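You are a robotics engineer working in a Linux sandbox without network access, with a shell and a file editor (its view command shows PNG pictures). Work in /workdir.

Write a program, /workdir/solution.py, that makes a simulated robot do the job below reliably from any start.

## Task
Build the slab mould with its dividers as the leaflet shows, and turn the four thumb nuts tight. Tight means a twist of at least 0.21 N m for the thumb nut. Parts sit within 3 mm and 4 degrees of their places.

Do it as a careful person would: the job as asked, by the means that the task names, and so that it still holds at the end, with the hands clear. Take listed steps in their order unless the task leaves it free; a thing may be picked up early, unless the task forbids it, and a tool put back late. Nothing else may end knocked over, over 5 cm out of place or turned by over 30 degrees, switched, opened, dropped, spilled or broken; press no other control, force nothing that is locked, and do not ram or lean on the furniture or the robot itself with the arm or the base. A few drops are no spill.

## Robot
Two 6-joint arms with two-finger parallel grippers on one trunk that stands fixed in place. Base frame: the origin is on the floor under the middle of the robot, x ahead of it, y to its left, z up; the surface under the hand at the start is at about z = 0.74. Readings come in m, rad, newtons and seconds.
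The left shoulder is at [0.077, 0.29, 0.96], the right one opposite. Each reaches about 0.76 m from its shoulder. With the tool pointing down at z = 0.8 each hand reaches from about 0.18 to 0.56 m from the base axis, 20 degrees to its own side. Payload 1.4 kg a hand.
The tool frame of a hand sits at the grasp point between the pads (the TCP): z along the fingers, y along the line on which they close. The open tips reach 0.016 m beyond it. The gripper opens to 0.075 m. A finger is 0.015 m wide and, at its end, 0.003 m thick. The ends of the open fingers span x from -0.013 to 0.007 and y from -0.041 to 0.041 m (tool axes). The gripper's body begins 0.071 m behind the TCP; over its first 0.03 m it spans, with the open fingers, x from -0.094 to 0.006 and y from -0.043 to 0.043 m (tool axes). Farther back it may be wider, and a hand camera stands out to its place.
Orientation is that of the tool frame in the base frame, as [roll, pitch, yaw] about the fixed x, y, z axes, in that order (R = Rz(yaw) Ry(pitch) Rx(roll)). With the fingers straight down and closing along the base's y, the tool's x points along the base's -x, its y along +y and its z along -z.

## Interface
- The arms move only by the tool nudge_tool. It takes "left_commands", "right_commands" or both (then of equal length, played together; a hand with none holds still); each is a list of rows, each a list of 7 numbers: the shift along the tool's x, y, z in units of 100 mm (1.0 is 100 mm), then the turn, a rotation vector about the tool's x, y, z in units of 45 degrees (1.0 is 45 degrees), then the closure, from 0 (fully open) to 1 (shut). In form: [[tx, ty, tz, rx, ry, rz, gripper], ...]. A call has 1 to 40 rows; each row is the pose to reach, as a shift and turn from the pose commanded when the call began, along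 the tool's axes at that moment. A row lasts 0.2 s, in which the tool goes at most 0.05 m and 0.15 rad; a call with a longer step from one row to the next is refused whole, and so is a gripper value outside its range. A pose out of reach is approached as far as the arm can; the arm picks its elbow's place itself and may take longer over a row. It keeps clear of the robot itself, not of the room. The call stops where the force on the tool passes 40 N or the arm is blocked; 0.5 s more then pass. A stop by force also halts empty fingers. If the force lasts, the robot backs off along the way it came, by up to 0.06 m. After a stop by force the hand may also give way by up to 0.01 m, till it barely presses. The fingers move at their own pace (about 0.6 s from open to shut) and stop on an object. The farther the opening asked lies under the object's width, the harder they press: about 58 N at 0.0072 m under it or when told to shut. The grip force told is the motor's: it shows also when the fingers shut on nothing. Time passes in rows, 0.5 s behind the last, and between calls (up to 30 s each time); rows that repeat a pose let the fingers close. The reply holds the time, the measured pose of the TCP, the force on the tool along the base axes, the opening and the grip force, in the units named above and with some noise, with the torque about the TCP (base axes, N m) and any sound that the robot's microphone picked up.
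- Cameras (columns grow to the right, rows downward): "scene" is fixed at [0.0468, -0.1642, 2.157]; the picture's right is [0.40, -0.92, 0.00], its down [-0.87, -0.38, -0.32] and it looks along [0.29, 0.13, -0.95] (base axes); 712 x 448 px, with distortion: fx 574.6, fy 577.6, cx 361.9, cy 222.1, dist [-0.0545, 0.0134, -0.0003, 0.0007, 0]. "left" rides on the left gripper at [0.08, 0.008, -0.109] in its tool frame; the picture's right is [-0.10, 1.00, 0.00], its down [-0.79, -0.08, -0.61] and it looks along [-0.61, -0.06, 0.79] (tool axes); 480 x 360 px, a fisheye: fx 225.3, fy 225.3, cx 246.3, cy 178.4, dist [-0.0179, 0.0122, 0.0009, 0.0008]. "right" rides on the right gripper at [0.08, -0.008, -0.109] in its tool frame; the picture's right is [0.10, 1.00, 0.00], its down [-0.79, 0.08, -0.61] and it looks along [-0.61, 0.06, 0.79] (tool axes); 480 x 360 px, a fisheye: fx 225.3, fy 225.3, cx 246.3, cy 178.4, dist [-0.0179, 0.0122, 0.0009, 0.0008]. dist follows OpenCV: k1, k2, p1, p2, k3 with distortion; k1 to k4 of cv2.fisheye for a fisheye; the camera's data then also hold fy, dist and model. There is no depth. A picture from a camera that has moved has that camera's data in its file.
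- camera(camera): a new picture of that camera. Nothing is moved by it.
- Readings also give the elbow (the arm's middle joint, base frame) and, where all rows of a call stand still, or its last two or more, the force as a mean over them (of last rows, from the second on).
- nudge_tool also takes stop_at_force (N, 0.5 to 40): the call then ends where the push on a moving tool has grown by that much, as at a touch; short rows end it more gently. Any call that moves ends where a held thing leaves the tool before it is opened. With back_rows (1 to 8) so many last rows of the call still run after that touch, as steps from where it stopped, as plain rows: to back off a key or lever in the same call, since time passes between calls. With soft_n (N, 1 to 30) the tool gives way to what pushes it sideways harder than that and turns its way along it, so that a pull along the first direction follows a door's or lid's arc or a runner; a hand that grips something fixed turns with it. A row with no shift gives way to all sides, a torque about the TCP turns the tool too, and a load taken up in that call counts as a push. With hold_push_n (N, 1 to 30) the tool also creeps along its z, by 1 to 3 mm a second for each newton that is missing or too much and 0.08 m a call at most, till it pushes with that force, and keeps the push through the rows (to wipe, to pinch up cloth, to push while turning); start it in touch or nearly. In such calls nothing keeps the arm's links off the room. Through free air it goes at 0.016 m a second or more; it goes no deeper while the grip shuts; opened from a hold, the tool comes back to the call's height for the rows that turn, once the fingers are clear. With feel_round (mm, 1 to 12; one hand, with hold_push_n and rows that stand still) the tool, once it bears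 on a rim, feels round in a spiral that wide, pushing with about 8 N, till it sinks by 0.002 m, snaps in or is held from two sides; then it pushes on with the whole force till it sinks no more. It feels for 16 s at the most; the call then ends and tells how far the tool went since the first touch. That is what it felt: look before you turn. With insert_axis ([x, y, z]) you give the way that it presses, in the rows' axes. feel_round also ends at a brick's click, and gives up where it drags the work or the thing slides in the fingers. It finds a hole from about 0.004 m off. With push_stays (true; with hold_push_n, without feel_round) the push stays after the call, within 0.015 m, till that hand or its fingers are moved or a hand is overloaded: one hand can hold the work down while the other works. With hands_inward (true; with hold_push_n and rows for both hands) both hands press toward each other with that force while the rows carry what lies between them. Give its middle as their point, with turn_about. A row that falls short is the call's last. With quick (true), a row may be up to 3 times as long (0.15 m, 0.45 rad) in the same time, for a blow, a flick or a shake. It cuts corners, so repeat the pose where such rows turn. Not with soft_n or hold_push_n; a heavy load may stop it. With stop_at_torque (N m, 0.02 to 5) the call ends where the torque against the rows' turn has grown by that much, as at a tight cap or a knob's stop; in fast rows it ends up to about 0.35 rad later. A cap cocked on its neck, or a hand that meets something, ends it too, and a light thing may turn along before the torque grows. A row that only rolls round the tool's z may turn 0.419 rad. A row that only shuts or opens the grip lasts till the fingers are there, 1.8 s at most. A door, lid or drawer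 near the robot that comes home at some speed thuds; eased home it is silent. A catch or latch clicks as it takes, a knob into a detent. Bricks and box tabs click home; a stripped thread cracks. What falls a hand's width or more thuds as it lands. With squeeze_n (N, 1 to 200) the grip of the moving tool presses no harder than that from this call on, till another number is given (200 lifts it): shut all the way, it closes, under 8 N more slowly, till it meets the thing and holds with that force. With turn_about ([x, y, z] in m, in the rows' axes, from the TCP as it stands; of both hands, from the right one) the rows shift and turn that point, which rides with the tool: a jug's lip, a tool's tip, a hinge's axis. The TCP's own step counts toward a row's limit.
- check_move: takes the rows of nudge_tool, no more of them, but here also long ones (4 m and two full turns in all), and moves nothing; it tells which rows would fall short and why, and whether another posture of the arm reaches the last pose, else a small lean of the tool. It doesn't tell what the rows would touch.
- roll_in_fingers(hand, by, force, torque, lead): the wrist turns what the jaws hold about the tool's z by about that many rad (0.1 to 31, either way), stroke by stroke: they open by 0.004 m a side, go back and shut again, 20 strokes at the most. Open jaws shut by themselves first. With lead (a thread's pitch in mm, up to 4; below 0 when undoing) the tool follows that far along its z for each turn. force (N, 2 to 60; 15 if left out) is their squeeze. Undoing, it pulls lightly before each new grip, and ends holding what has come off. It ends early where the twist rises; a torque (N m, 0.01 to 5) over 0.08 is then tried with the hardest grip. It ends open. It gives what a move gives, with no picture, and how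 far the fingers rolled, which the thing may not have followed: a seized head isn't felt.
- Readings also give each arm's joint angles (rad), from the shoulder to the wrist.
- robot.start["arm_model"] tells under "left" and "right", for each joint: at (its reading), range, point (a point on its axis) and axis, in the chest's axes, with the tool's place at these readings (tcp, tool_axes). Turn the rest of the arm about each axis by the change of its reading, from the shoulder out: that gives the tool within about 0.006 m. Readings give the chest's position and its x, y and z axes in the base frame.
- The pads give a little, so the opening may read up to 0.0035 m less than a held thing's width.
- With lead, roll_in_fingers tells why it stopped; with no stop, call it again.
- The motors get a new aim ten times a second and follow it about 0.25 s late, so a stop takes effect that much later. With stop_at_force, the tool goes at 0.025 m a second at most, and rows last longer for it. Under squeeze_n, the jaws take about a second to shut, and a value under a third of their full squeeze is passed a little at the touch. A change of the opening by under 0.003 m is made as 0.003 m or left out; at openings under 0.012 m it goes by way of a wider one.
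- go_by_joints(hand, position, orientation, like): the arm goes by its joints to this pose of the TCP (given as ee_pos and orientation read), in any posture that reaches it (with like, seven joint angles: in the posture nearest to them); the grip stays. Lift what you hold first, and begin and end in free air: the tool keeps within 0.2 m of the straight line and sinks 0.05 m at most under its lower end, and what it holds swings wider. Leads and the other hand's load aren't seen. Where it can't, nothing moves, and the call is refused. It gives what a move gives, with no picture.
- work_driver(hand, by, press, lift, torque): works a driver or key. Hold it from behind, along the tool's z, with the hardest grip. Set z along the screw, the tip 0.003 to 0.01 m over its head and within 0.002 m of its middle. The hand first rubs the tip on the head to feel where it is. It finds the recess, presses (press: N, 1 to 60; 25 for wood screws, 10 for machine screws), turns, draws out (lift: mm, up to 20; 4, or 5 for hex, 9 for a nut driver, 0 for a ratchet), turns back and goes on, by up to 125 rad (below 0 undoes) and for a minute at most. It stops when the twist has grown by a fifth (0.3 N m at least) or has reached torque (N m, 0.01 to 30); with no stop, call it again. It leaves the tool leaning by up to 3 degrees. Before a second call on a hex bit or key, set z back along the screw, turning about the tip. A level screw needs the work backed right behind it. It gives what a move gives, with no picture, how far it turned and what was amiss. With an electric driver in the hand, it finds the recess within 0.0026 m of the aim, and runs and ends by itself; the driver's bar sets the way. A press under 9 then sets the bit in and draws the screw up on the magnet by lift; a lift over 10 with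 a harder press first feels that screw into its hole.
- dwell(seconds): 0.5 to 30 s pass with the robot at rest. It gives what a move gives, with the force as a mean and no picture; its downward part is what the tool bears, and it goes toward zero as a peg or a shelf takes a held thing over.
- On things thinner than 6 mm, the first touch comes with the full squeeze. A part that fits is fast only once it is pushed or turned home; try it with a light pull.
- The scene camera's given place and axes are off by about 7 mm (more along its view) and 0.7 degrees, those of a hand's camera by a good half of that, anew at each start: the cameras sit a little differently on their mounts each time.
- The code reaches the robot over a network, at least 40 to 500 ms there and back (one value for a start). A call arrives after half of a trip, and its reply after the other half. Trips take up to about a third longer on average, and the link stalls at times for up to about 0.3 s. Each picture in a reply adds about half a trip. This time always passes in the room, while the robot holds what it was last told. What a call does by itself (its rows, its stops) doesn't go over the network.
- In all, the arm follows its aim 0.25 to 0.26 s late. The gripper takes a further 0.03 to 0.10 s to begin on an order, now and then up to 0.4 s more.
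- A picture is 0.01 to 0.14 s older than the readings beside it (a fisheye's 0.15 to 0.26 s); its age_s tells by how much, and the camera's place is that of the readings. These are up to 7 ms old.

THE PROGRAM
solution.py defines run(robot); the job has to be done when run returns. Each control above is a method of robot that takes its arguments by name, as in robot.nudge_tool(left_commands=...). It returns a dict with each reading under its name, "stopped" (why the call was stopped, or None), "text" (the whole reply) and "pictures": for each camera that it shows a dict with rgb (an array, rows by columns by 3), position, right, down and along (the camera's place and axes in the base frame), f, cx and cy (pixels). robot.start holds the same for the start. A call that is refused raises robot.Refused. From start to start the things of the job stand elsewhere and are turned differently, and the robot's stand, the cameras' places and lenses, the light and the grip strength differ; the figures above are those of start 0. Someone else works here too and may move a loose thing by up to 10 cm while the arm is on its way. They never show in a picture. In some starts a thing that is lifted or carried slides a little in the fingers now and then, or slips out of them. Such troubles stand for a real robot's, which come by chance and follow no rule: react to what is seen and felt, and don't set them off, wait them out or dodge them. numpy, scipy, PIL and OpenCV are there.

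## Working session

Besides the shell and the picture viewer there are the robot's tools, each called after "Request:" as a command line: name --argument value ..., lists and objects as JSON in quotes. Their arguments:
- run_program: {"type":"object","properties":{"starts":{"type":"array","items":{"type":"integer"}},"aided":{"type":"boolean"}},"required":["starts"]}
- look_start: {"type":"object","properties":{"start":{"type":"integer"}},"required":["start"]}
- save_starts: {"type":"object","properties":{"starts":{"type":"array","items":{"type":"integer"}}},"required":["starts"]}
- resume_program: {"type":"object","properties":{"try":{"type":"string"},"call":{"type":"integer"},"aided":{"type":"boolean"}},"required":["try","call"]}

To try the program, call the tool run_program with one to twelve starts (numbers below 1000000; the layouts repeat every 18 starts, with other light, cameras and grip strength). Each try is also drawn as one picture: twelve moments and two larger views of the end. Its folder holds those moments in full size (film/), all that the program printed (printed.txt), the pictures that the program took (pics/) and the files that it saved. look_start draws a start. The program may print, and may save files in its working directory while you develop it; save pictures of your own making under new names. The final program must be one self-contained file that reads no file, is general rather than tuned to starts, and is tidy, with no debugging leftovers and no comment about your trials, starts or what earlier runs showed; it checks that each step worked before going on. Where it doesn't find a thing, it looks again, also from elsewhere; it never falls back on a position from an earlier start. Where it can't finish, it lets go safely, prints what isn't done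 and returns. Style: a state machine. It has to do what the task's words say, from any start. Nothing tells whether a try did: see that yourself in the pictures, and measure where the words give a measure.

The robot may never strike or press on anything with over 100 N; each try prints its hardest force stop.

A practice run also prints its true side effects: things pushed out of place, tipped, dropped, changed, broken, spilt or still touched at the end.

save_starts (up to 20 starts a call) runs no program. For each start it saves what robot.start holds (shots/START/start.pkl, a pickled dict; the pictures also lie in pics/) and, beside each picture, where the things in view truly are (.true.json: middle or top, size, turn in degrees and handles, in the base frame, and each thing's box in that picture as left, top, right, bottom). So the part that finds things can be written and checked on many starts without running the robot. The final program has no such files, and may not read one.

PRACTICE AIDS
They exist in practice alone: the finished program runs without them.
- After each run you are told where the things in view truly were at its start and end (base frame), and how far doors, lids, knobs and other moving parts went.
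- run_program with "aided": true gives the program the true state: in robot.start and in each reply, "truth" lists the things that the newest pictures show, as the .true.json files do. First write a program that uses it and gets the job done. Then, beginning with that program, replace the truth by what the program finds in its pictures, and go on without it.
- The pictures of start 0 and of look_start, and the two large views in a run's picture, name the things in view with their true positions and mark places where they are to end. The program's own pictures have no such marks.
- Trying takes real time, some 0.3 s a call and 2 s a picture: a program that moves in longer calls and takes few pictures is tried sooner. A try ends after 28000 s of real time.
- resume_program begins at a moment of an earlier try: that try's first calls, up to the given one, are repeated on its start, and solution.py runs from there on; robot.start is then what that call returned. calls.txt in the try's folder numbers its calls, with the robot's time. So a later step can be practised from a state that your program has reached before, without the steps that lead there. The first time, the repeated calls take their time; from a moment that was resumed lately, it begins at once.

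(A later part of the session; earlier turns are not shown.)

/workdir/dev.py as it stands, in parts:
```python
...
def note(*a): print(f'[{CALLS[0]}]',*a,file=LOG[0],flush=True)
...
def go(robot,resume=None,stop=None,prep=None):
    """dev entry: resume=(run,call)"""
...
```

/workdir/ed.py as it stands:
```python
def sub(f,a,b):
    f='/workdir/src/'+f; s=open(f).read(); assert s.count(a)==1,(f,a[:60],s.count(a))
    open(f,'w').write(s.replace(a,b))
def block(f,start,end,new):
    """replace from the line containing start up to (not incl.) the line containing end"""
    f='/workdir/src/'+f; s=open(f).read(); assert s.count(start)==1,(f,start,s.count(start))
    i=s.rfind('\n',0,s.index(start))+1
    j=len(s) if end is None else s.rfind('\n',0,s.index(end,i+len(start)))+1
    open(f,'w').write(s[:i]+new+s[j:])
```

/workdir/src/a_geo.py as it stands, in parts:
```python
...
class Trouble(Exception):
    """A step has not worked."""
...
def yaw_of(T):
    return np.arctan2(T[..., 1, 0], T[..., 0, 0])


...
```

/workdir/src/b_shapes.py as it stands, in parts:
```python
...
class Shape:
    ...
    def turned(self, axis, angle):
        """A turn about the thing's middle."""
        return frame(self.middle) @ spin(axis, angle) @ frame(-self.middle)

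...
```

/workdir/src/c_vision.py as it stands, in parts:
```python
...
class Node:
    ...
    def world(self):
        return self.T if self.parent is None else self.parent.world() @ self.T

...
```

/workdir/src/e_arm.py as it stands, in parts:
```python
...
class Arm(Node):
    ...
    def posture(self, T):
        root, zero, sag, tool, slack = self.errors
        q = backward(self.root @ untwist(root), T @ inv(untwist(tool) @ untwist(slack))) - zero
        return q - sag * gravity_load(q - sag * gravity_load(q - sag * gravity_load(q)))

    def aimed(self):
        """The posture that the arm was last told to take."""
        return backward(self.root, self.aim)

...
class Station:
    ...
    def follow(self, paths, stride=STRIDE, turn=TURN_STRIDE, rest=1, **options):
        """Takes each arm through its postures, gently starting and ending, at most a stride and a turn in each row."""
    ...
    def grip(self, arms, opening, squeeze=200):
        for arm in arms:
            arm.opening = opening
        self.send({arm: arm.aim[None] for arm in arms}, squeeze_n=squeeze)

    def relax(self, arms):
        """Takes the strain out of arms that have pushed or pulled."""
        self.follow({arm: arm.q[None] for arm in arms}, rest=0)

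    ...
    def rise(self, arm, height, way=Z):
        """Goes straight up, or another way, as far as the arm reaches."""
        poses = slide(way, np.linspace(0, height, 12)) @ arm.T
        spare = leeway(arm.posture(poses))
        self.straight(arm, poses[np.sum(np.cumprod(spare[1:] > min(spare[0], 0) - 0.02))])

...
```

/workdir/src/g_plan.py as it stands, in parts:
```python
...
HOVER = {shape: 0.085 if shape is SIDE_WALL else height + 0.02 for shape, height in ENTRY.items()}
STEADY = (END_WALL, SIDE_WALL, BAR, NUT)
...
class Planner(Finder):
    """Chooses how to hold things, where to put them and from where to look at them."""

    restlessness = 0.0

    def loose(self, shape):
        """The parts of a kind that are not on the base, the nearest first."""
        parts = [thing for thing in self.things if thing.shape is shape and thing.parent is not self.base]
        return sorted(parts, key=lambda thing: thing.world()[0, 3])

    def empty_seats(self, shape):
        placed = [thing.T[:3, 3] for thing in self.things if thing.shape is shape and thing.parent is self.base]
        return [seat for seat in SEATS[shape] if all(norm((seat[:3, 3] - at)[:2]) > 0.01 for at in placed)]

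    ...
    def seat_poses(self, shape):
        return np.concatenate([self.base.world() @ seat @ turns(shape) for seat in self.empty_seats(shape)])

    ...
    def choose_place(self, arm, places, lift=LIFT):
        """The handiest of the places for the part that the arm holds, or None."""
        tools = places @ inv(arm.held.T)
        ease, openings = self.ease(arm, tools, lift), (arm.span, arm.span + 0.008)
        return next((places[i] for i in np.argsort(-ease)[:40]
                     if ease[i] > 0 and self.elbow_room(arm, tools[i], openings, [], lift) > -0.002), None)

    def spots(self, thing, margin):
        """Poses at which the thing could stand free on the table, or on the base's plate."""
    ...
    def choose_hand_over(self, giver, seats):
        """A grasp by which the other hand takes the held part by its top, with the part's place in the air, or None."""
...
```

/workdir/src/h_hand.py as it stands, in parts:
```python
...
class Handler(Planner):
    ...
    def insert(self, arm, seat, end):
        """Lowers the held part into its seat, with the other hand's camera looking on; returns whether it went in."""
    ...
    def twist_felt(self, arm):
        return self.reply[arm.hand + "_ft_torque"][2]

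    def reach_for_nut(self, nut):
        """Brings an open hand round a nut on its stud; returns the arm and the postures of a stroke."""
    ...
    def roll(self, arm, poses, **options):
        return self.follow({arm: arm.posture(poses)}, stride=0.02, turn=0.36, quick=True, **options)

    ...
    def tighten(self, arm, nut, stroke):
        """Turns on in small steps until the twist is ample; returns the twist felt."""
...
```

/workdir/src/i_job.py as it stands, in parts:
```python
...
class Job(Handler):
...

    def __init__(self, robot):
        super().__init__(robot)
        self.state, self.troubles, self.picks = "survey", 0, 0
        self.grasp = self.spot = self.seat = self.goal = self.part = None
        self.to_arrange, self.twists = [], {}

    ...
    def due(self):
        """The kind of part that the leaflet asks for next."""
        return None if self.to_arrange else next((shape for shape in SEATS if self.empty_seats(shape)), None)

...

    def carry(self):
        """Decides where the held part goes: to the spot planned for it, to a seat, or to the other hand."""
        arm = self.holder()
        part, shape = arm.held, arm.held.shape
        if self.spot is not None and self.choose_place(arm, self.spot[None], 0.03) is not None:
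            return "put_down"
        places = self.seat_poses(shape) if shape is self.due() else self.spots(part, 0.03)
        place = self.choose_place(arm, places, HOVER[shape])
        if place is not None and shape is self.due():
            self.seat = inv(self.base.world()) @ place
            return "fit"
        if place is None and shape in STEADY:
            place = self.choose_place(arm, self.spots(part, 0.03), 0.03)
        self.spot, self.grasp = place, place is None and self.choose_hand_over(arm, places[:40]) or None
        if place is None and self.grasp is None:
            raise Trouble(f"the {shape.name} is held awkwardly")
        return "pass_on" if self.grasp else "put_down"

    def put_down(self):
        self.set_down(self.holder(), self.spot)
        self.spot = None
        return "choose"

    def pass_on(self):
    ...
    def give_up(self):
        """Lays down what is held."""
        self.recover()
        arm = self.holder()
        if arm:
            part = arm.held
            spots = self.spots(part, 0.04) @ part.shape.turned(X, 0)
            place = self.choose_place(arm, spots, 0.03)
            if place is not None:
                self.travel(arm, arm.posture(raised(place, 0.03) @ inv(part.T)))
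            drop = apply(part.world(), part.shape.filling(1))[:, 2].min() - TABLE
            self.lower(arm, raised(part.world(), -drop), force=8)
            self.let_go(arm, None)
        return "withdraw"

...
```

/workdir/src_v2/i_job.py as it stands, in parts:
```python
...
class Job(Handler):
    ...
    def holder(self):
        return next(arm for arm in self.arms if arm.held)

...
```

```bash
cd /workdir && export OMP_NUM_THREADS=1 OPENBLAS_NUM_THREADS=1; python3 - <<'EOF'
from ed import *
block('i_job.py','    def carry(self):','    def put_down(self):','''    def carry(self):
        """Decides where the held part goes: to the spot planned for it, to a seat, or to the other hand."""
        arm = self.holder()
        part, shape = arm.held, arm.held.shape
        if self.spot is not None and self.choose_place(arm, self.spot[None], 0.03) is not None:
            return "put_down"
        is_due = shape is self.due()
        places = self.seat_poses(shape) if is_due else self.spots(part, 0.03)
        place = self.choose_place(arm, places, HOVER[shape])
        if place is not None and is_due:
            self.seat, self.spot = inv(self.base.world()) @ place, None
            return "fit"
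        if place is None and shape in STEADY:
            place = self.choose_place(arm, self.spots(part, 0.03), 0.03)
        self.spot = place
        if place is not None:
            return "put_down"
        self.grasp = self.choose_hand_over(arm, places[:40])
        if self.grasp is None:
            raise Trouble(f"the {shape.name} is held awkwardly")
        return "pass_on"

''')
sub('i_job.py',"spots = self.spots(part, 0.04) @ part.shape.turned(X, 0)\n            place = self.choose_place(arm, spots, 0.03)","place = self.choose_place(arm, self.spots(part, 0.04), 0.03)")
sub('g_plan.py','''    restlessness = 0.0

''','''    def __init__(self, robot):
        super().__init__(robot)
        self.restlessness = 0.0

''')
EOF
cat > solution.py <<'EOF'
import sys
sys.path.insert(0,'/workdir')
from dev import *
def run(robot):
    job=go(robot)
    if len(job.twists)==4 and not job.missing:
        for k,nut in enumerate(list(job.twists)):
            note('RETIGHTEN',nut.T[:2,3].round(3))
            arm,stroke=job.reach_for_nut(nut)
            job.tighten(arm,nut,stroke)
            if k==3:
                job.roll(arm,stroke[len(stroke)//2-6::-1])
                job.grip([arm],0)
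                for k in range(1,min(len(stroke),36)):
                    job.follow({arm:arm.posture(stroke[k])[None]},rest=3)
                    note('over',k*5,job.twist_felt(arm),((arm.aimed()-arm.q)*1e3).round(),round(arm.width*1e3,1),round(yaw_of(arm.T)/DEG,1))
                    if abs(arm.width-0.027)>0.004: break
                job.relax([arm]); job.grip([arm],0.042)
            job.rise(arm,0.05)
EOF
python3 -c "import solution"; cat lg.sh
```

```text
# usage: lg.sh RUN [tail]   compact log
grep -v "candidate\|  locate\|  base \|fingers\|viewpoint\|  miss \|] fit \|== choose\|== arrange\|  in hand" /workdir/runs/$1/log.txt | cut -c1-${3:-230} | tail -n ${2:-40}
```

Request:
run_program --starts '[0,2,5,15]' --aided true

```text
start 0: the program ran to its end; ended at 1891 s after 1010 calls; force stops 0; side effects: none; picture: runs/016_start0/film.png
truly, at the start (base frame, m): slab mould base middle [0.457, -0.002, 0.784], turned -90.0 degrees; grooved end wall middle [0.522, 0.196, 0.762], turned 170.0 degrees; side wall middle [0.437, -0.3, 0.768], turned -69.0 degrees; long divider middle [0.52, -0.267, 0.768], turned -69.0 degrees; clamp bar middle [0.591, -0.007, 0.746], turned -89.0 degrees; grooved end wall middle [0.57, 0.3, 0.762], turned -179.0 degrees; side wall middle [0.479, -0.284, 0.768], turned -69.0 degrees; long divider middle [0.562, -0.251, 0.768], turned -69.0 degrees; clamp bar middle [0.628, 0.0, 0.746], turned -90.0 degrees; short divider middle [0.353, 0.296, 0.768], turned -7.0 degrees; short divider middle [0.348, 0.256, 0.768], turned -7.0 degrees; short divider middle [0.344, 0.216, 0.768], turned -7.0 degrees; short divider middle [0.339, 0.177, 0.768], turned -7.0 degrees; thumb nut middle [0.279, -0.025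, 0.748], turned -43.0 degrees; thumb nut middle [0.304, -0.233, 0.748], turned -83.0 degrees; thumb nut middle [0.248, -0.136, 0.748], turned -173.0 degrees
truly, at the end (base frame, m): slab mould base middle [0.421, 0.005, 0.784], turned -92.0 degrees; grooved end wall middle [0.417, -0.105, 0.778], turned 178.0 degrees; side wall middle [0.494, 0.002, 0.778], turned 88.0 degrees; long divider middle [0.396, 0.005, 0.778], turned 88.0 degrees; clamp bar middle [0.348, 0.007, 0.807], turned -92.0 degrees; grooved end wall middle [0.423, 0.115, 0.778], turned -2.0 degrees; side wall middle [0.346, 0.006, 0.778], turned 88.0 degrees; long divider middle [0.444, 0.003, 0.778], turned 88.0 degrees; clamp bar middle [0.495, 0.004, 0.807], turned -92.0 degrees; short divider middle [0.42, -0.016, 0.778], turned -2.0 degrees; short divider middle [0.422, 0.064, 0.778], turned -1.0 degrees; short divider middle [0.421, 0.024, 0.778], turned -2.0 degrees; short divider middle [0.418, -0.056, 0.778], turned -1.0 degrees; thumb nut middle [0.343, -0.105, 0.821], turned -130.0 degrees; thumb nut middle [0.498, 0.115, 0.821], turned -141.0 degrees; thumb nut middle [0.35, 0.119, 0.821], turned -175.0 degrees
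pick: the end wall is not where it was
The mould is built and its four thumb nuts are tight.

start 2: the program ran to its end; ended at 948 s after 419 calls; force stops 0; side effects: none; picture: runs/016_start2/film.png
truly, at the start (base frame, m): slab mould base middle [0.495, 0.0, 0.784], turned -90.0 degrees; grooved end wall middle [0.548, 0.25, 0.762], turned -90.0 degrees; side wall middle [0.523, -0.257, 0.768], turned -122.0 degrees; long divider middle [0.599, -0.304, 0.768], turned -122.0 degrees; clamp bar middle [0.621, 0.078, 0.746], turned 93.0 degrees; grooved end wall middle [0.683, 0.295, 0.762], turned 12.0 degrees; side wall middle [0.561, -0.281, 0.768], turned -122.0 degrees; long divider middle [0.637, -0.328, 0.768], turned -122.0 degrees; clamp bar middle [0.674, -0.013, 0.746], turned -91.0 degrees; short divider middle [0.38, 0.317, 0.768], turned -5.0 degrees; short divider middle [0.376, 0.277, 0.768], turned -5.0 degrees; short divider middle [0.373, 0.237, 0.768], turned -5.0 degrees; short divider middle [0.37, 0.197, 0.768], turned -5.0 degrees; thumb nut middle [0.493, 0.228, 0.748], turned 18.0 degrees; thumb nut middle [0.425, -0.29, 0.748], turned -26.0 degrees; thumb nut middle [0.355, -0.095, 0.748], turned 40.0 degrees
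truly, at the end (base frame, m): slab mould base middle [0.414, -0.009, 0.784], turned -90.0 degrees; grooved end wall middle [0.414, 0.101, 0.778], turned 0.0 degrees; side wall middle [0.339, -0.01, 0.778], turned -90.0 degrees; long divider middle [0.389, -0.01, 0.778], turned -90.0 degrees; clamp bar middle [0.621, 0.078, 0.746], turned 93.0 degrees; grooved end wall middle [0.413, -0.12, 0.778], turned 180.0 degrees; side wall middle [0.488, -0.011, 0.778], turned -90.0 degrees; long divider middle [0.635, -0.327, 0.768], turned -122.0 degrees; clamp bar middle [0.674, -0.013, 0.746], turned -91.0 degrees; short divider middle [0.38, 0.317, 0.768], turned -5.0 degrees; short divider middle [0.376, 0.277, 0.768], turned -5.0 degrees; short divider middle [0.373, 0.237, 0.768], turned -5.0 degrees; short divider middle [0.37, 0.197, 0.768], turned -5.0 degrees; thumb nut middle [0.493, 0.228, 0.748], turned 18.0 degrees; thumb nut middle [0.425, -0.29, 0.748], turned -26.0 degrees; thumb nut middle [0.345, -0.185, 0.748], turned 77.0 degrees
pick: the thumb nut is not where it was
plan: no hand can take the long divider
plan: no hand can take the long divider
plan: no hand can take the long divider
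plan: no hand can take the long divider
plan: no hand can take the long divider
plan: no hand can take the long divider
plan: no hand can take the long divider
plan: no hand can take the long divider
plan: no hand can take the long divider
plan: no hand can take the long divider
plan: no hand can take the long divider
plan: no hand can take the long divider
plan: no hand can take the long divider
Not done: 1 x long divider not fitted, 4 x short divider not fitted, 2 x clamp bar not fitted, 4 x thumb nut not fitted, 4 x thumb nut not tight

start 5: the program ran to its end; ended at 378 s after 263 calls; force stops 0; side effects: none; picture: runs/016_start5/film.png
truly, at the start (base frame, m): slab mould base middle [0.543, 0.105, 0.784], turned -84.0 degrees; grooved end wall middle [0.599, 0.352, 0.762], turned -106.0 degrees; side wall middle [0.506, -0.181, 0.768], turned -92.0 degrees; long divider middle [0.596, -0.183, 0.768], turned -92.0 degrees; clamp bar middle [0.689, 0.061, 0.746], turned -93.0 degrees; grooved end wall middle [0.716, 0.345, 0.762], turned -89.0 degrees; side wall middle [0.551, -0.182, 0.768], turned -92.0 degrees; long divider middle [0.641, -0.185, 0.768], turned -92.0 degrees; clamp bar middle [0.728, 0.1, 0.746], turned -90.0 degrees; short divider middle [0.45, 0.411, 0.768], turned 14.0 degrees; short divider middle [0.459, 0.372, 0.768], turned 14.0 degrees; short divider middle [0.469, 0.333, 0.768], turned 14.0 degrees; short divider middle [0.479, 0.294, 0.768], turned 14.0 degrees; thumb nut middle [0.374, 0.117, 0.748], turned 157.0 degrees; thumb nut middle [0.398, -0.132, 0.748], turned 53.0 degrees; thumb nut middle [0.384, -0.074, 0.748], turned -57.0 degrees
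truly, at the end (base frame, m): slab mould base middle [0.439, 0.076, 0.784], turned -90.0 degrees; grooved end wall middle [0.439, -0.034, 0.778], turned -179.0 degrees; side wall middle [0.364, 0.076, 0.778], turned -90.0 degrees; long divider middle [0.589, -0.198, 0.769], turned -106.0 degrees; clamp bar middle [0.689, 0.061, 0.746], turned -93.0 degrees; grooved end wall middle [0.438, 0.186, 0.778], turned 0.0 degrees; side wall middle [0.55, -0.226, 0.762], turned -106.0 degrees; long divider middle [0.631, -0.208, 0.768], turned -105.0 degrees; clamp bar middle [0.728, 0.1, 0.746], turned -90.0 degrees; short divider middle [0.45, 0.411, 0.768], turned 14.0 degrees; short divider middle [0.459, 0.372, 0.768], turned 14.0 degrees; short divider middle [0.469, 0.333, 0.768], turned 14.0 degrees; short divider middle [0.479, 0.294, 0.768], turned 14.0 degrees; thumb nut middle [0.378, 0.25, 0.748], turned 104.0 degrees; thumb nut middle [0.398, -0.132, 0.748], turned 53.0 degrees; thumb nut middle [0.402, -0.182, 0.748], turned 44.0 degrees
carry: the side wall is held awkwardly
carry: the side wall is held awkwardly
carry: the side wall is held awkwardly
carry: the side wall is held awkwardly
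carry: the side wall is held awkwardly
carry: the side wall is held awkwardly
carry: the side wall is held awkwardly
carry: the side wall is held awkwardly
carry: the side wall is held awkwardly
carry: the side wall is held awkwardly
carry: the side wall is held awkwardly
carry: the side wall is held awkwardly
carry: the side wall is held awkwardly
Not done: 1 x side wall not fitted, 2 x long divider not fitted, 4 x short divider not fitted, 2 x clamp bar not fitted, 4 x thumb nut not fitted, 4 x thumb nut not tight

start 15: the program ran to its end; ended at 2265 s after 1307 calls; force stops 0; side effects: none; picture: runs/016_start15/film.png
truly, at the start (base frame, m): slab mould base middle [0.545, -0.1, 0.784], turned -90.0 degrees; grooved end wall middle [0.631, 0.147, 0.762], turned -92.0 degrees; side wall middle [0.476, -0.402, 0.768], turned -92.0 degrees; long divider middle [0.566, -0.405, 0.768], turned -92.0 degrees; clamp bar middle [0.67, -0.117, 0.746], turned -88.0 degrees; grooved end wall middle [0.68, 0.128, 0.762], turned -88.0 degrees; side wall middle [0.521, -0.404, 0.768], turned -92.0 degrees; long divider middle [0.611, -0.406, 0.768], turned -92.0 degrees; clamp bar middle [0.728, -0.1, 0.746], turned -90.0 degrees; short divider middle [0.488, 0.21, 0.768], turned -10.0 degrees; short divider middle [0.481, 0.17, 0.768], turned -10.0 degrees; short divider middle [0.475, 0.131, 0.768], turned -10.0 degrees; short divider middle [0.468, 0.091, 0.768], turned -10.0 degrees; thumb nut middle [0.396, -0.247, 0.748], turned -7.0 degrees; thumb nut middle [0.412, 0.003, 0.748], turned -48.0 degrees; thumb nut middle [0.424, -0.304, 0.748], turned -162.0 degrees
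truly, at the end (base frame, m): slab mould base middle [0.466, -0.087, 0.784], turned -91.0 degrees; grooved end wall middle [0.468, 0.023, 0.778], turned -1.0 degrees; side wall middle [0.392, -0.086, 0.778], turned 89.0 degrees; long divider middle [0.442, -0.086, 0.778], turned -91.0 degrees; clamp bar middle [0.393, -0.085, 0.807], turned -91.0 degrees; grooved end wall middle [0.464, -0.197, 0.778], turned 179.0 degrees; side wall middle [0.541, -0.088, 0.778], turned 89.0 degrees; long divider middle [0.49, -0.087, 0.778], turned 89.0 degrees; clamp bar middle [0.54, -0.089, 0.807], turned -91.0 degrees; short divider middle [0.465, -0.146, 0.778], turned -1.0 degrees; short divider middle [0.468, -0.027, 0.778], turned -1.0 degrees; short divider middle [0.467, -0.067, 0.778], turned -1.0 degrees; short divider middle [0.466, -0.107, 0.778], turned -1.0 degrees; thumb nut middle [0.542, 0.024, 0.821], turned -157.0 degrees; thumb nut middle [0.538, -0.2, 0.821], turned 142.0 degrees; thumb nut middle [0.39, -0.198, 0.821], turned -48.0 degrees
fit: the side wall does not go in
pass_on: the left arm has no free way
fit: the right arm has no free way
fit: the right arm has no free way
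fit: the right arm has no free way
fit: the right arm has no free way
fit: the left arm has no free way
fit: the left arm has no free way
fit: the left arm has no free way
fit: the left arm has no free way
The mould is built and its four thumb nuts are tight.
```

```bash
cd /workdir && grep -n "RETIGHTEN" -A200 runs/016_start0/log.txt | grep -v "miss\|] fit" | cut -c1-150 | head -120
```

```text
966:[917] RETIGHTEN [-0.112  0.074]
967-[919]   still moving [ 2.   1.7  0.1 -0.  -0.  -0.1]
969-[920]   poor [('side wall', 1.0)]
971-[922]   still moving [ 2.   1.6 -0.   0.   0.  -0.1]
973-[923]   poor [('side wall', 1.0)]
977-[929]   tighten 4.0 0.36 [ 1.  2. -5. -7.  0. 55.] -116.5 [-0.5, 1.2, 1.7]
978:[932] RETIGHTEN [0.112 0.074]
982-[941]   tighten 4.0 0.35 [-0.  4. -6.  3. -2. 67.] 174.3 [-1.1, -0.3, 0.3]
983-[942]   tighten 6.0 0.38 [ 0. -1.  1. -4. -2. 65.] 172.1 [0.9, 1.3, 1.7]
984:[945] RETIGHTEN [-0.113 -0.074]
985-[947]   still moving [ 1.9  1.5  0.2 -0.1 -0.   0. ]
987-[948]   poor [('short divider', 1.0), ('clamp bar', 1.0)]
989-[950]   still moving [ 2.   1.5 -0.1 -0.   0.   0. ]
991-[951]   poor [('clamp bar', 1.0)]
995-[956]   tighten 4.0 0.39 [-2.  4. -3.  0. -2. 55.] -131.5 [-2.2, 0.6, 0.0]
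996:[959] RETIGHTEN [ 0.111 -0.074]
998-[962]   poor [('base', 1.0), ('side wall', 1.0), ('long divider', 1.0)]
1001-[964]   poor [('side wall', 1.0), ('long divider', 1.0)]
1004-[968]   tighten 4.0 0.36 [-3.  4. -4.  2. -2. 69.] -175.3 [2.5, -1.7, 3.2]
1005-[973] over 5 0.42 [ -1.   1. -12.   1.   8.  69.] 26.3 -91.5
1006-[974] over 10 0.45 [ 1. -2. -7. -2.  8. 77.] 26.3 -96.2
1007-[975] over 15 0.5 [ 1. -2. -7. -2.  8. 88.] 26.3 -100.6
1008-[976] over 20 0.56 [-1. -2. -6. -2.  8. 89.] 26.3 -105.4
1009-[977] over 25 0.64 [-0. -2. -7.  1. 10. 96.] 26.3 -110.0
1010-[978] over 30 0.71 [ -2.   4. -16.  10.  11. 104.] 26.3 -114.4
1011-[979] over 35 0.32 [-3. -1. -7. 10. 12. 71.] 26.3 -121.2
1012-[980] over 40 0.28 [-2. -1. -8. 14. 11. 63.] 26.3 -126.8
1013-[981] over 45 0.27 [ -2.   1. -12.  19.  13.  59.] 26.3 -132.0
1014-[982] over 50 0.32 [ -1.   2. -14.  20.  10.  69.] 26.3 -136.5
1015-[983] over 55 0.29 [-3. -1. -8. 15. 11. 65.] 26.3 -141.5
1016-[984] over 60 0.81 [ -4.  -4.  -2.   6.  10. 115.] 26.3 -143.7
1017-[985] over 65 1.14 [ -3.  -0.  -8.  10.   3. 141.] 26.6 -147.2
1018-[986] over 70 0.79 [ -3.  -3.  -1.   7.   4. 117.] 26.6 -153.6
1019-[987] over 75 0.68 [ -4.   0.  -9.  13.   8. 105.] 26.6 -159.2
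1020-[988] over 80 0.55 [ -1.   2. -10.  15.   4.  93.] 26.6 -165.0
1021-[989] over 85 0.35 [ -3.   4. -15.  26.   6.  65.] 26.3 -171.6
1022-[990] over 90 0.35 [ -2.   5. -16.  28.   5.  71.] 26.3 -176.3
1023-[991] over 95 0.4 [-4. -0. -7. 20.  3. 72.] 26.3 178.9
1024-[992] over 100 0.84 [ -4.   4. -14.  25.  -1. 116.] 26.3 176.5
1025-[993] over 105 0.95 [ -3.  -3.  -1.  14.  -5. 129.] 26.6 172.1
1026-[994] over 110 0.85 [ -3.  -5.   3.   9.  -3. 112.] 26.6 166.1
1027-[995] over 115 0.7 [ -2.   2. -10.  18.  -5. 104.] 26.6 160.6
1028-[996] over 120 0.59 [-2. -2. -2. 16. -2. 87.] 26.6 154.6
1029-[997] over 125 0.45 [-2. -7.  8. 13. -4. 81.] 25.9 149.2
1030-[998] over 130 0.68 [-3. -1. -5. 22. -3. 98.] 26.3 145.2
1031-[999] over 135 0.95 [ -5.  -1.  -5.  24.  -4. 122.] 26.3 141.7
1032-[1000] over 140 0.87 [ -3.  -6.   5.  20.  -5. 115.] 26.6 136.2
1033-[1001] over 145 0.75 [ -3.  -1.  -5.  26.  -5. 105.] 26.6 130.6
1034-[1002] over 150 0.59 [-3. -2. -0. 22. -1. 83.] 26.6 124.4
1035-[1003] over 155 0.46 [-3. -5.  6. 20.  4. 69.] 26.3 118.5
1036-[1004] over 160 0.55 [-4. -5.  5. 23.  5. 78.] 25.9 114.1
1037-[1005] over 165 0.8 [ -4.  -6.   6.  27.   3. 107.] 26.3 110.7
1038-[1006] over 170 1.01 [ -5.  -6.   8.  30.   6. 118.] 26.6 106.3
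1039-[1007] over 175 0.81 [ -3.  -7.   8.  30.  11. 108.] 26.6 100.7
```

View /workdir/runs/016_start15/film.png

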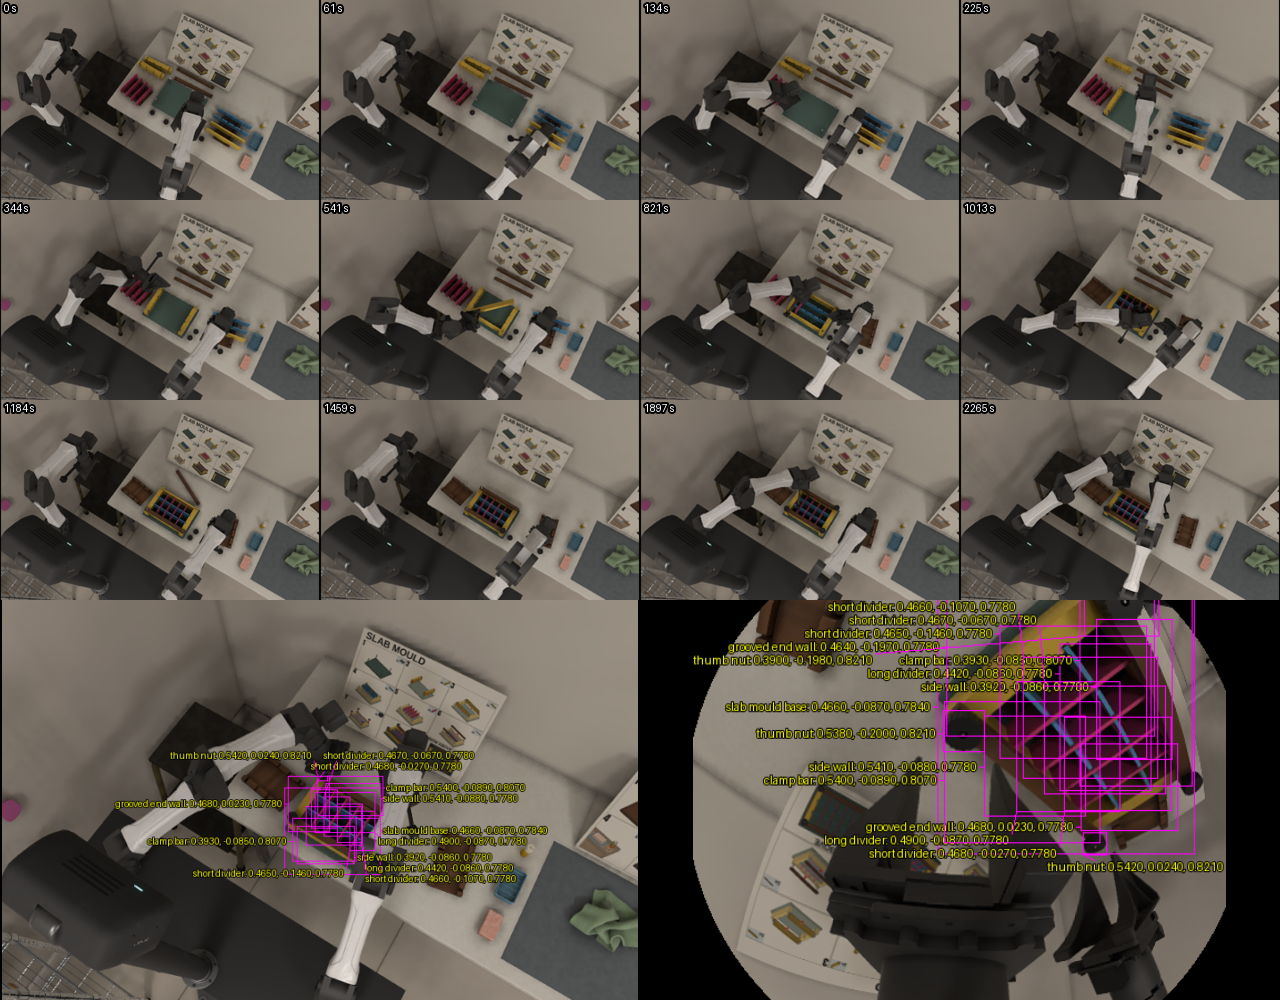

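```bash
cd /workdir && bash lg.sh 016_start2 400 200 | head -90; echo ......; bash lg.sh 016_start5 400 200 | head -90
```

```text
[0] == survey t 0.0
[13] goal base [0.496 0.006] 91 [ 0.416 -0.004] 91
[13] == pick t 25.4
[13] grasp thumb nut [0.324 0.056 0.74 ] left cost 0.7 along -1 tilt 10 lean 0 to [0.478 0.18  0.74 ] False
[15]   poor [('thumb nut', 0.0), ('thumb nut', 0.42)]
[15]   poor [('thumb nut', 0.0), ('thumb nut', 0.39)]
[15] TROUBLE pick the thumb nut is not where it was 
[15] == recover t 47.4
[17] == find t 52.6
[23] goal base [0.496 0.007] 91 [ 0.416 -0.003] 91
[23] == pick t 67.2
[23] grasp thumb nut [ 0.356 -0.09   0.74 ] right cost 0.5 along 0 tilt 5 lean 0 to [ 0.35  -0.181  0.74 ] False
[30] gripped [26.4]
[32] == carry t 85.6
[32] == put_down t 85.6
[34]   still moving [ 1.6  1.3 -0.6  0.1 -0.1  0. ]
[42] goal base [0.497 0.008] 91 [ 0.416 -0.003] 91
[42] == pick t 100.9
[42] grasp thumb nut [0.372 0.124 0.74 ] left cost 0.8 along -2 tilt 20 lean 0 to [0.478 0.185 0.74 ] False
[48] gripped [26.2]
[50] == carry t 116.9
[50] == put_down t 116.9
[58] goal base [0.496 0.008] 91 [ 0.416 -0.003] 91
[69] gripped [5.2, 5.2]
[70] dragged [array([-10.5,  -0.5,  -1. ]), array([-13.1,  -1.2,  -1.1])] [[4.5, 0.7, 5.2], [3.4, -1.3, 4.2]]
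[71] dragged [array([-8.7,  0.7, -0.4]), array([-11. ,  -0.3,  -0.4])] [[-0.5, 0.6, 0.4], [1.7, -0.5, -1.3]]
[76] == plan t 163.8
[76] == pick t 163.8
[76] grasp end wall [0.543 0.258 0.74 ] left cost 0.6 along 1 tilt 10 lean 0 to [0.414 0.106 0.756] True
[82] gripped [22.6]
[84] == carry t 181.4
[84] == fit t 181.4
[88]   still moving [-0.5  2.1 -1.8  0.1  0.1 -0.1]
[89]   poor [('short divider', 1.0)]
[93]   still moving [-0.5  2.  -1.8  0.1  0.  -0.1]
[97] threaded 1.5 [-0.3 -0.8  1.5 -0.1 -0.3  0. ] [ 1.4 -0.7 -1.8] [-0.1, -0.1, -0.9]
[99] lowered -0.1 [ 0.4  0.1 -0.1 -0.  -0.1 -0.1] [ 1.1  0.5 -1.7] [0.0, -0.7, -0.8]
[102] == check t 218.3
[104]   still moving [-0.6  1.9 -1.7  0.1  0.1 -0.1]
[105] checked end wall True [ 0.1 -0.6  0.1 -0.  -0.  -0.1]
[105] == plan t 218.3
[105] == pick t 218.3
[105] grasp end wall [0.678 0.306 0.74 ] left cost 2.8 along 11 tilt 40 lean 0 to [ 0.419 -0.019  0.756] False
[111] gripped [22.6]
[113] == carry t 236.6
[113] == put_down t 236.6
[123] == plan t 259.0
[123] == pick t 259.0
[123] grasp end wall [ 0.418 -0.018  0.756] right cost 0.5 along -2 tilt 15 lean 0 to [ 0.417 -0.113  0.756] True
[132] gripped [22.6]
[134] == carry t 282.3
[134] == fit t 282.3
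[146] threaded 0.6 [-0.9 -0.5  0.6 -0.1  0.1 -0.2] [ 1.6  0.6 -0.2] [0.3, -0.2, -1.3]
[148] lowered 0.1 [-1.  -0.6  0.1 -0.1  0.3 -0.1] [ 1.   0.3 -2.3] [0.9, 0.1, 3.6]
[151] == check t 317.4
[153] checked end wall True [-0.1 -0.4  0.  -0.1  0.1 -0.1]
[153] == plan t 317.4
[153] == pick t 317.4
[153] grasp side wall [ 0.529 -0.249  0.746] right cost 0.6 along 2 tilt 15 lean 0 to [ 0.341 -0.005  0.756] True
[159] gripped [7.2]
[161] == carry t 333.4
[161] == fit t 333.4
[169]   still moving [ 1.8  1.1 -0.5  0.1 -0.1 -0. ]
[177] pushed [0.4 0.7 0.2 0.2 0.7 0.3] [-2.2 -4.7  0.6] [1.0, 0.9, -1.2]
[179]   still moving [ 1.8  1.1 -0.7  0.1 -0.  -0. ]
[181] slotted [ 0.4 -0.8  2.6 -0.1  1.2  0.3] [-1.8 -3.8 -1.7] [-0.7, 0.9, -0.1]
[183] lowered 1.1 [-2.4 -0.2  1.1  0.3  0.9  0.4] [-1.2 -3.6 -1.6] [-0.1, -0.3, 0.0]
[186] == check t 391.5
[188] checked side wall True [-0.  -0.7 -0.4 -0.1 -0.1  0.2]
[188] == plan t 391.5
[188] == pick t 391.5
[188] grasp side wall [ 0.568 -0.272  0.746] right cost 1.5 along 3 tilt 30 lean 0 to [ 0.49  -0.002  0.756] True
[192]   poor [('side wall', 1.0)]
[195] gripped [7.4]
[197] == carry t 408.7
[197] == fit t 408.7
[199]   still moving [ 1.7  1.2 -1.1 -0.  -0.1 -0.1]
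[204]   still moving [ 1.8  1.5 -0.7 -0.  -0.1  0. ]
[213] pushed [ 1.2  0.7 -0.4  0.4  0.6 -0. ] [-0.7 -4.1 -0. ] [-0.8, -0.2, -0.5]
[216] slotted [ 1.  -0.6  4.3  0.2  0.9  0.2] [-0.9 -2.9 -2.6] [-1.6, 1.4, -0.5]
[218] lowered 3.3 [-1.3  0.4  3.3  0.1  0.5  0.2] [-1.3 -2.7 -3.6] [0.2, 0.4, -0.1]
[219]   still moving [ 2.1  1.1 -1.1  0.1 -0.1  0. ]
[223] lowered 0.8 [-0.7  1.   0.8  0.2  0.5  0.2] [-2.1 -2.2 -1.9] [-1.4, -0.4, -0.4]
[226] == check t 451.3
[228]   still moving [ 1.4  0.9 -1.2  0.1 -0.2 -0.1]
[229] checked side wall True [ 0.  -0.1 -0.5  0.3  0.3  0.2]
[229] == plan t 451.3
[229] == pick t 451.3
[229] grasp long divider [ 0.606 -0.296  0.746] right cost 2.3 along 29 tilt 25 lean 0 to [ 0.392 -0.004  0.756] True
[236] gripped [3.4]
......
[0] == survey t 0.0
[13] goal base [0.541 0.105] 96 [0.436 0.075] 90
[13] == pick t 15.9
[13] grasp thumb nut [0.371 0.117 0.74 ] left cost 0.6 along -1 tilt 5 lean 0 to [0.377 0.254 0.74 ] False
[19] gripped [26.5]
[21] == carry t 42.8
[21] == put_down t 42.8
[23]   poor [('base', 1.0), ('short divider', 0.95)]
[24] nudge_tool t: 48.9 | left_ee_pos: [0.3772, 0.2509, 0.7705] | left_orientation: [-3.11, 0.099, 2.327] | left_wrist_force: [-0.4, -0.8, 3.2] | left_ft_torque: [-0.12, -0.34, -0.02] | left_gripper_w
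[25] nudge_tool t: 50.0 | left_ee_pos: [0.3773, 0.2513, 0.7703] | left_orientation: [-3.112, 0.101, 2.328] | left_wrist_force: [-0.6, 0.0, 1.4] | left_ft_torque: [-0.04, -0.12, -0.03] | left_gripper_w
[29] goal base [0.542 0.105] 96 [0.436 0.075] 90
[29] == pick t 53.4
[29] grasp thumb nut [0.379 0.027 0.74 ] right cost 0.7 along -1 tilt 10 lean 0 to [ 0.44  -0.098  0.74 ] False
[37] gripped [26.5]
[39] == carry t 69.1
[39] == put_down t 69.1
[43] nudge_tool t: 75.4 | left_ee_pos: [0.3223, 0.3264, 0.9848] | left_orientation: [-3.109, -0.004, -3.061] | left_wrist_force: [-0.1, 0.0, -0.2] | left_ft_torque: [0.01, -0.01, 0.0] | left_gripper_w
[47] goal base [0.541 0.105] 96 [0.436 0.075] 90
[47] == pick t 78.9
[47] grasp thumb nut [ 0.38  -0.073  0.74 ] right cost 0.5 along 0 tilt 5 lean 0 to [ 0.397 -0.179  0.74 ] False
[55] gripped [26.5]
[57] == carry t 90.5
[57] == put_down t 90.5
[59]   still moving [-0.6  2.2  0.2 -0.   0.  -0. ]
[63] nudge_tool t: 99.4 | left_ee_pos: [0.3223, 0.3265, 0.9848] | left_orientation: [-3.109, -0.004, -3.061] | left_wrist_force: [-0.2, -0.4, -0.1] | left_ft_torque: [0.01, 0.02, 0.0] | left_gripper_w
[67]   still moving [-0.7  2.6 -0.1 -0.1  0.1 -0. ]
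[68] goal base [0.541 0.105] 96 [0.436 0.075] 90
[80] gripped [5.3, 5.3]
[81] dragged [array([-9.1,  1.1,  0.2]), array([-15.8,   0.3,  -1. ])] [[2.8, 1.1, 5.7], [3.5, 0.0, 1.9]]
[82] dragged [array([-8.6,  1.5,  0.5]), array([-15. ,  -1.9,  -0.5])] [[0.3, 0.6, 0.4], [1.9, -1.3, 0.1]]
[87] goal rack [ 0.57  -0.183] -92 [ 0.562 -0.193] -108
[91]   still moving [-0.7  2.3 -0.1 -0.  -0.   0. ]
[96] gripped [7.3]
[97] dragged [array([-4.5,  4.9, -0.2])] [[-0.8, -0.6, 1.5]]
[98] dragged [array([-3. ,  5.8, -0.1])] [[-1.1, -1.5, 0.8]]
[102]   poor [('rack', 0.63)]
[102] == plan t 147.8
[102] == pick t 147.8
[102] grasp end wall [0.6   0.352 0.74 ] left cost 2.4 along -11 tilt 35 lean 0 to [ 0.437 -0.033  0.756] True
[110] gripped [22.6]
[112] == carry t 160.9
[112] == fit t 160.9
[124] threaded 1.4 [ 0.2 -1.3  1.4 -0.1  0.2  0.1] [3.2 0.9 0.4] [-0.7, 1.0, -1.3]
[126] lowered 0.8 [-0.4 -1.   0.8 -0.5  0.1 -0. ] [ 2.3  1.9 -1.8] [0.0, -0.7, -0.6]
[129] == check t 185.9
[131] checked end wall True [-1.  -0.8  0.2  0.1  0.2 -0.2]
[131] == plan t 185.9
[131] == pick t 185.9
[131] grasp end wall [0.716 0.345 0.74 ] left cost 8.0 along 1 tilt 5 lean 40 to [0.452 0.114 0.756] False
[133]   poor [('rack', 1.0)]
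[135]   poor [('rack', 1.0)]
[139] gripped [22.4]
[141] == carry t 200.6
[141] == put_down t 200.6
[146] nudge_tool t: 209.0 | left_ee_pos: [0.4501, 0.1151, 0.8016] | left_orientation: [-3.131, 0.089, 1.48] | left_wrist_force: [-0.7, -0.5, 0.5] | left_ft_torque: [0.09, 0.0, 0.01] | left_gripper_wid
[150] == plan t 212.3
[150] == pick t 212.3
[150] grasp end wall [0.453 0.114 0.758] left cost 0.5 along 1 tilt 10 lean 0 to [0.437 0.186 0.756] True
[154]   poor [('end wall', 0.97)]
[156] gripped [22.6]
[158] == carry t 222.5
[158] == fit t 222.5
[162]   still moving [-3.   1.5 -1.1 -0.1  0.   0. ]
[163]   poor [('thumb nut', 1.0)]
[167]   still moving [-3.1  1.6 -1.1 -0.1 -0.   0. ]
[172] threaded 2.9 [-0.1 -0.4  2.9  0.1  0.   0. ] [ 1.9  1.1 -0.4] [-1.6, 0.0, -1.3]
[174] lowered 0.2 [-0.5 -0.   0.2  0.2 -0.6  0. ] [-0.   0.8 -1. ] [0.6, 0.4, -2.0]
[177] == check t 249.3
[179]   still moving [-3.4  1.6 -0.7 -0.1 -0.  -0.1]
[180] checked end wall True [-0.2 -0.4  0.6 -0.1  0.  -0. ]
[180] == plan t 249.3
[180] == pick t 249.3
[180] grasp side wall [ 0.496 -0.176  0.746] right cost 0.7 along 2 tilt 20 lean 0 to [0.362 0.077 0.756] True
[182]   still moving [-0.3  2.1  0.1 -0.1  0.  -0.1]
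[185]   still moving [-0.4  2.2 -0.1 -0.   0.1  0. ]
[190] gripped [7.3]
[192] == carry t 263.4
[192] == fit t 263.4
[196]   still moving [-0.5  2.3 -0.1 -0.   0.1 -0.1]
[201]   still moving [-1.6  2.5 -0.3 -0.  -0.1 -0.1]
[210] pushed [2.6 0.4 0.1 0.3 0.3 0.1] [-1.2  3.6  6.2] [0.0, 1.9, -0.8]
[212]   still moving [-0.4  2.6 -0.1 -0.1  0.  -0.1]
[214] slotted [ 1.5 -1.   4.1  0.3  0.7 -0. ] [1.5 3.3 1.7] [-1.1, -1.4, -0.5]
[216] lowered 0.1 [ 0.2  0.6  0.1  0.1 -0.5  0.1] [-3.7  2.4  1.8] [-0.3, -2.5, 2.7]
[219] == check t 293.3
[221]   still moving [-0.6  2.4  0.1 -0.1  0.1 -0. ]
[222] checked side wall True [ 0.1 -0.5 -0.5  0.2  0.1 -0. ]
[222] == plan t 293.3
[222] == pick t 293.3
[222] grasp side wall [ 0.539 -0.187  0.746] right cost 0.8 along 10 tilt 15 lean 0 to [ 0.539 -0.187  0.806] True
```

```bash
cd /workdir && bash lg.sh 016_start2 400 200 | sed -n '91,125p'; echo ......; bash lg.sh 016_start5 400 200 | sed -n '91,110p'; echo; grep "nudge_tool" runs/016_start5/log.txt | head -3 | cut -c1-600; ls runs/016_start5/state | tr '\n' ' '
```

```text
[238] == carry t 469.7
[238] == fit t 469.7
[253] pushed [ 1.   0.8  1.5  0.2  0.3 -0.1] [-0.9 -4.2  0. ] [-0.9, 0.4, -0.8]
[256] slotted [ 0.9 -0.6  3.4  0.1  0.5  0.1] [-0.7 -3.3 -2. ] [-1.0, -0.3, -0.4]
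[258] lowered 1.0 [-1.6 -0.3  1.   0.1  0.7  0.1] [-0.8 -3.1 -1.8] [-0.6, 0.9, 0.0]
[261] == check t 507.4
[263]   still moving [ 1.9  0.9 -0.8  0.  -0.1 -0.1]
[264] checked long divider True [ 0.6 -1.1  0.3 -0.6 -0.1  0.1]
[264] == plan t 507.4
[264] TROUBLE plan no hand can take the long divider 
[264] == recover t 507.4
[266] == find t 514.3
[268]   still moving [ 1.7  1.3 -1.   0.1 -0.  -0.1]
[276] == plan t 542.6
[276] TROUBLE plan no hand can take the long divider 
[276] == recover t 542.6
[277] == find t 546.5
[279]   relocalising 0.43
[279]   poor [('rack', 0.06)]
[281]   poor [('base', 1.0)]
[285] == plan t 570.8
[285] TROUBLE plan no hand can take the long divider 
[285] == recover t 570.8
[286] == find t 575.0
[288]   relocalising 0.39
[288]   poor [('rack', 0.05)]
[290]   poor [('base', 0.95)]
[295] == plan t 600.9
[295] TROUBLE plan no hand can take the long divider 
[295] == recover t 600.9
[296] == find t 605.1
[298]   relocalising 0.41
[298]   poor [('rack', 0.07)]
[317] == plan t 654.7
[317] TROUBLE plan no hand can take the long divider 
......
[224]   still moving [-0.3  2.1  0.  -0.1  0.  -0. ]
[229] gripped [7.3]
[231] == carry t 305.2
[231] TROUBLE carry the side wall is held awkwardly 
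[231] == recover t 305.2
[233] == carry t 310.4
[233] TROUBLE carry the side wall is held awkwardly 
[233] == recover t 310.4
[235] == carry t 314.7
[235] TROUBLE carry the side wall is held awkwardly 
[235] == recover t 314.7
[237] == carry t 319.0
[237] TROUBLE carry the side wall is held awkwardly 
[237] == recover t 319.0
[239] == carry t 323.6
[239] TROUBLE carry the side wall is held awkwardly 
[239] == recover t 323.6
[241] == carry t 328.0
[241] TROUBLE carry the side wall is held awkwardly 
[241] == recover t 328.0

[24] nudge_tool t: 48.9 | left_ee_pos: [0.3772, 0.2509, 0.7705] | left_orientation: [-3.11, 0.099, 2.327] | left_wrist_force: [-0.4, -0.8, 3.2] | left_ft_torque: [-0.12, -0.34, -0.02] | left_gripper_width: 0.0265 | left_gripper_force: 56.4 | left_joint angles: [0.19, 0.543, 0.0, 2.016, 0.5 ... , [0.0, 1.0, 0.0], [-0.0001, 0.0, 1.0]] | stopped in row 3 (left hand): the force on the tool changed by as much as was asked; the commanded pose now lies on the row's line, as far along as the tool got
[25] nudge_tool t: 50.0 | left_ee_pos: [0.3773, 0.2513, 0.7703] | left_orientation: [-3.112, 0.101, 2.328] | left_wrist_force: [-0.6, 0.0, 1.4] | left_ft_torque: [-0.04, -0.12, -0.03] | left_gripper_width: 0.0265 | left_gripper_force: 57.1 | left_joint angles: [0.188, 0.543, 0.0, 2.018, 0. ... 0.0], [0.0, 1.0, 0.0], [0.0, 0.0, 1.0]] | stopped in row 2 (left hand): the force on the tool changed by as much as was asked; the commanded pose now lies on the row's line, as far along as the tool got
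[43] nudge_tool t: 75.4 | left_ee_pos: [0.3223, 0.3264, 0.9848] | left_orientation: [-3.109, -0.004, -3.061] | left_wrist_force: [-0.1, 0.0, -0.2] | left_ft_torque: [0.01, -0.01, 0.0] | left_gripper_width: 0.0406 | left_gripper_force: 0.2 | left_joint angles: [-0.115, 0.138, 0.0, 1.66, 1.3 ... .0], [0.0, 1.0, 0.0], [0.0, 0.0, 1.0]] | stopped in row 4 (right hand): the force on the tool changed by as much as was asked; the commanded pose now lies on the row's line, as far along as the tool got
0000.pkl 0013.pkl 0021.pkl 0029.pkl 0039.pkl 0047.pkl 0057.pkl 0068.pkl 0087.pkl 0102.pkl 0112.pkl 0129.pkl 0131.pkl 0141.pkl 0150.pkl 0158.pkl 0177.pkl 0180.pkl 0192.pkl 0219.pkl 0222.pkl 0231.pkl 0233.pkl 0235.pkl 0237.pkl 0239.pkl 0241.pkl 0243.pkl 0245.pkl 0247.pkl 0249.pkl 0251.pkl 0253.pkl 0255.pkl 0261.pkl 0263.pkl 
```

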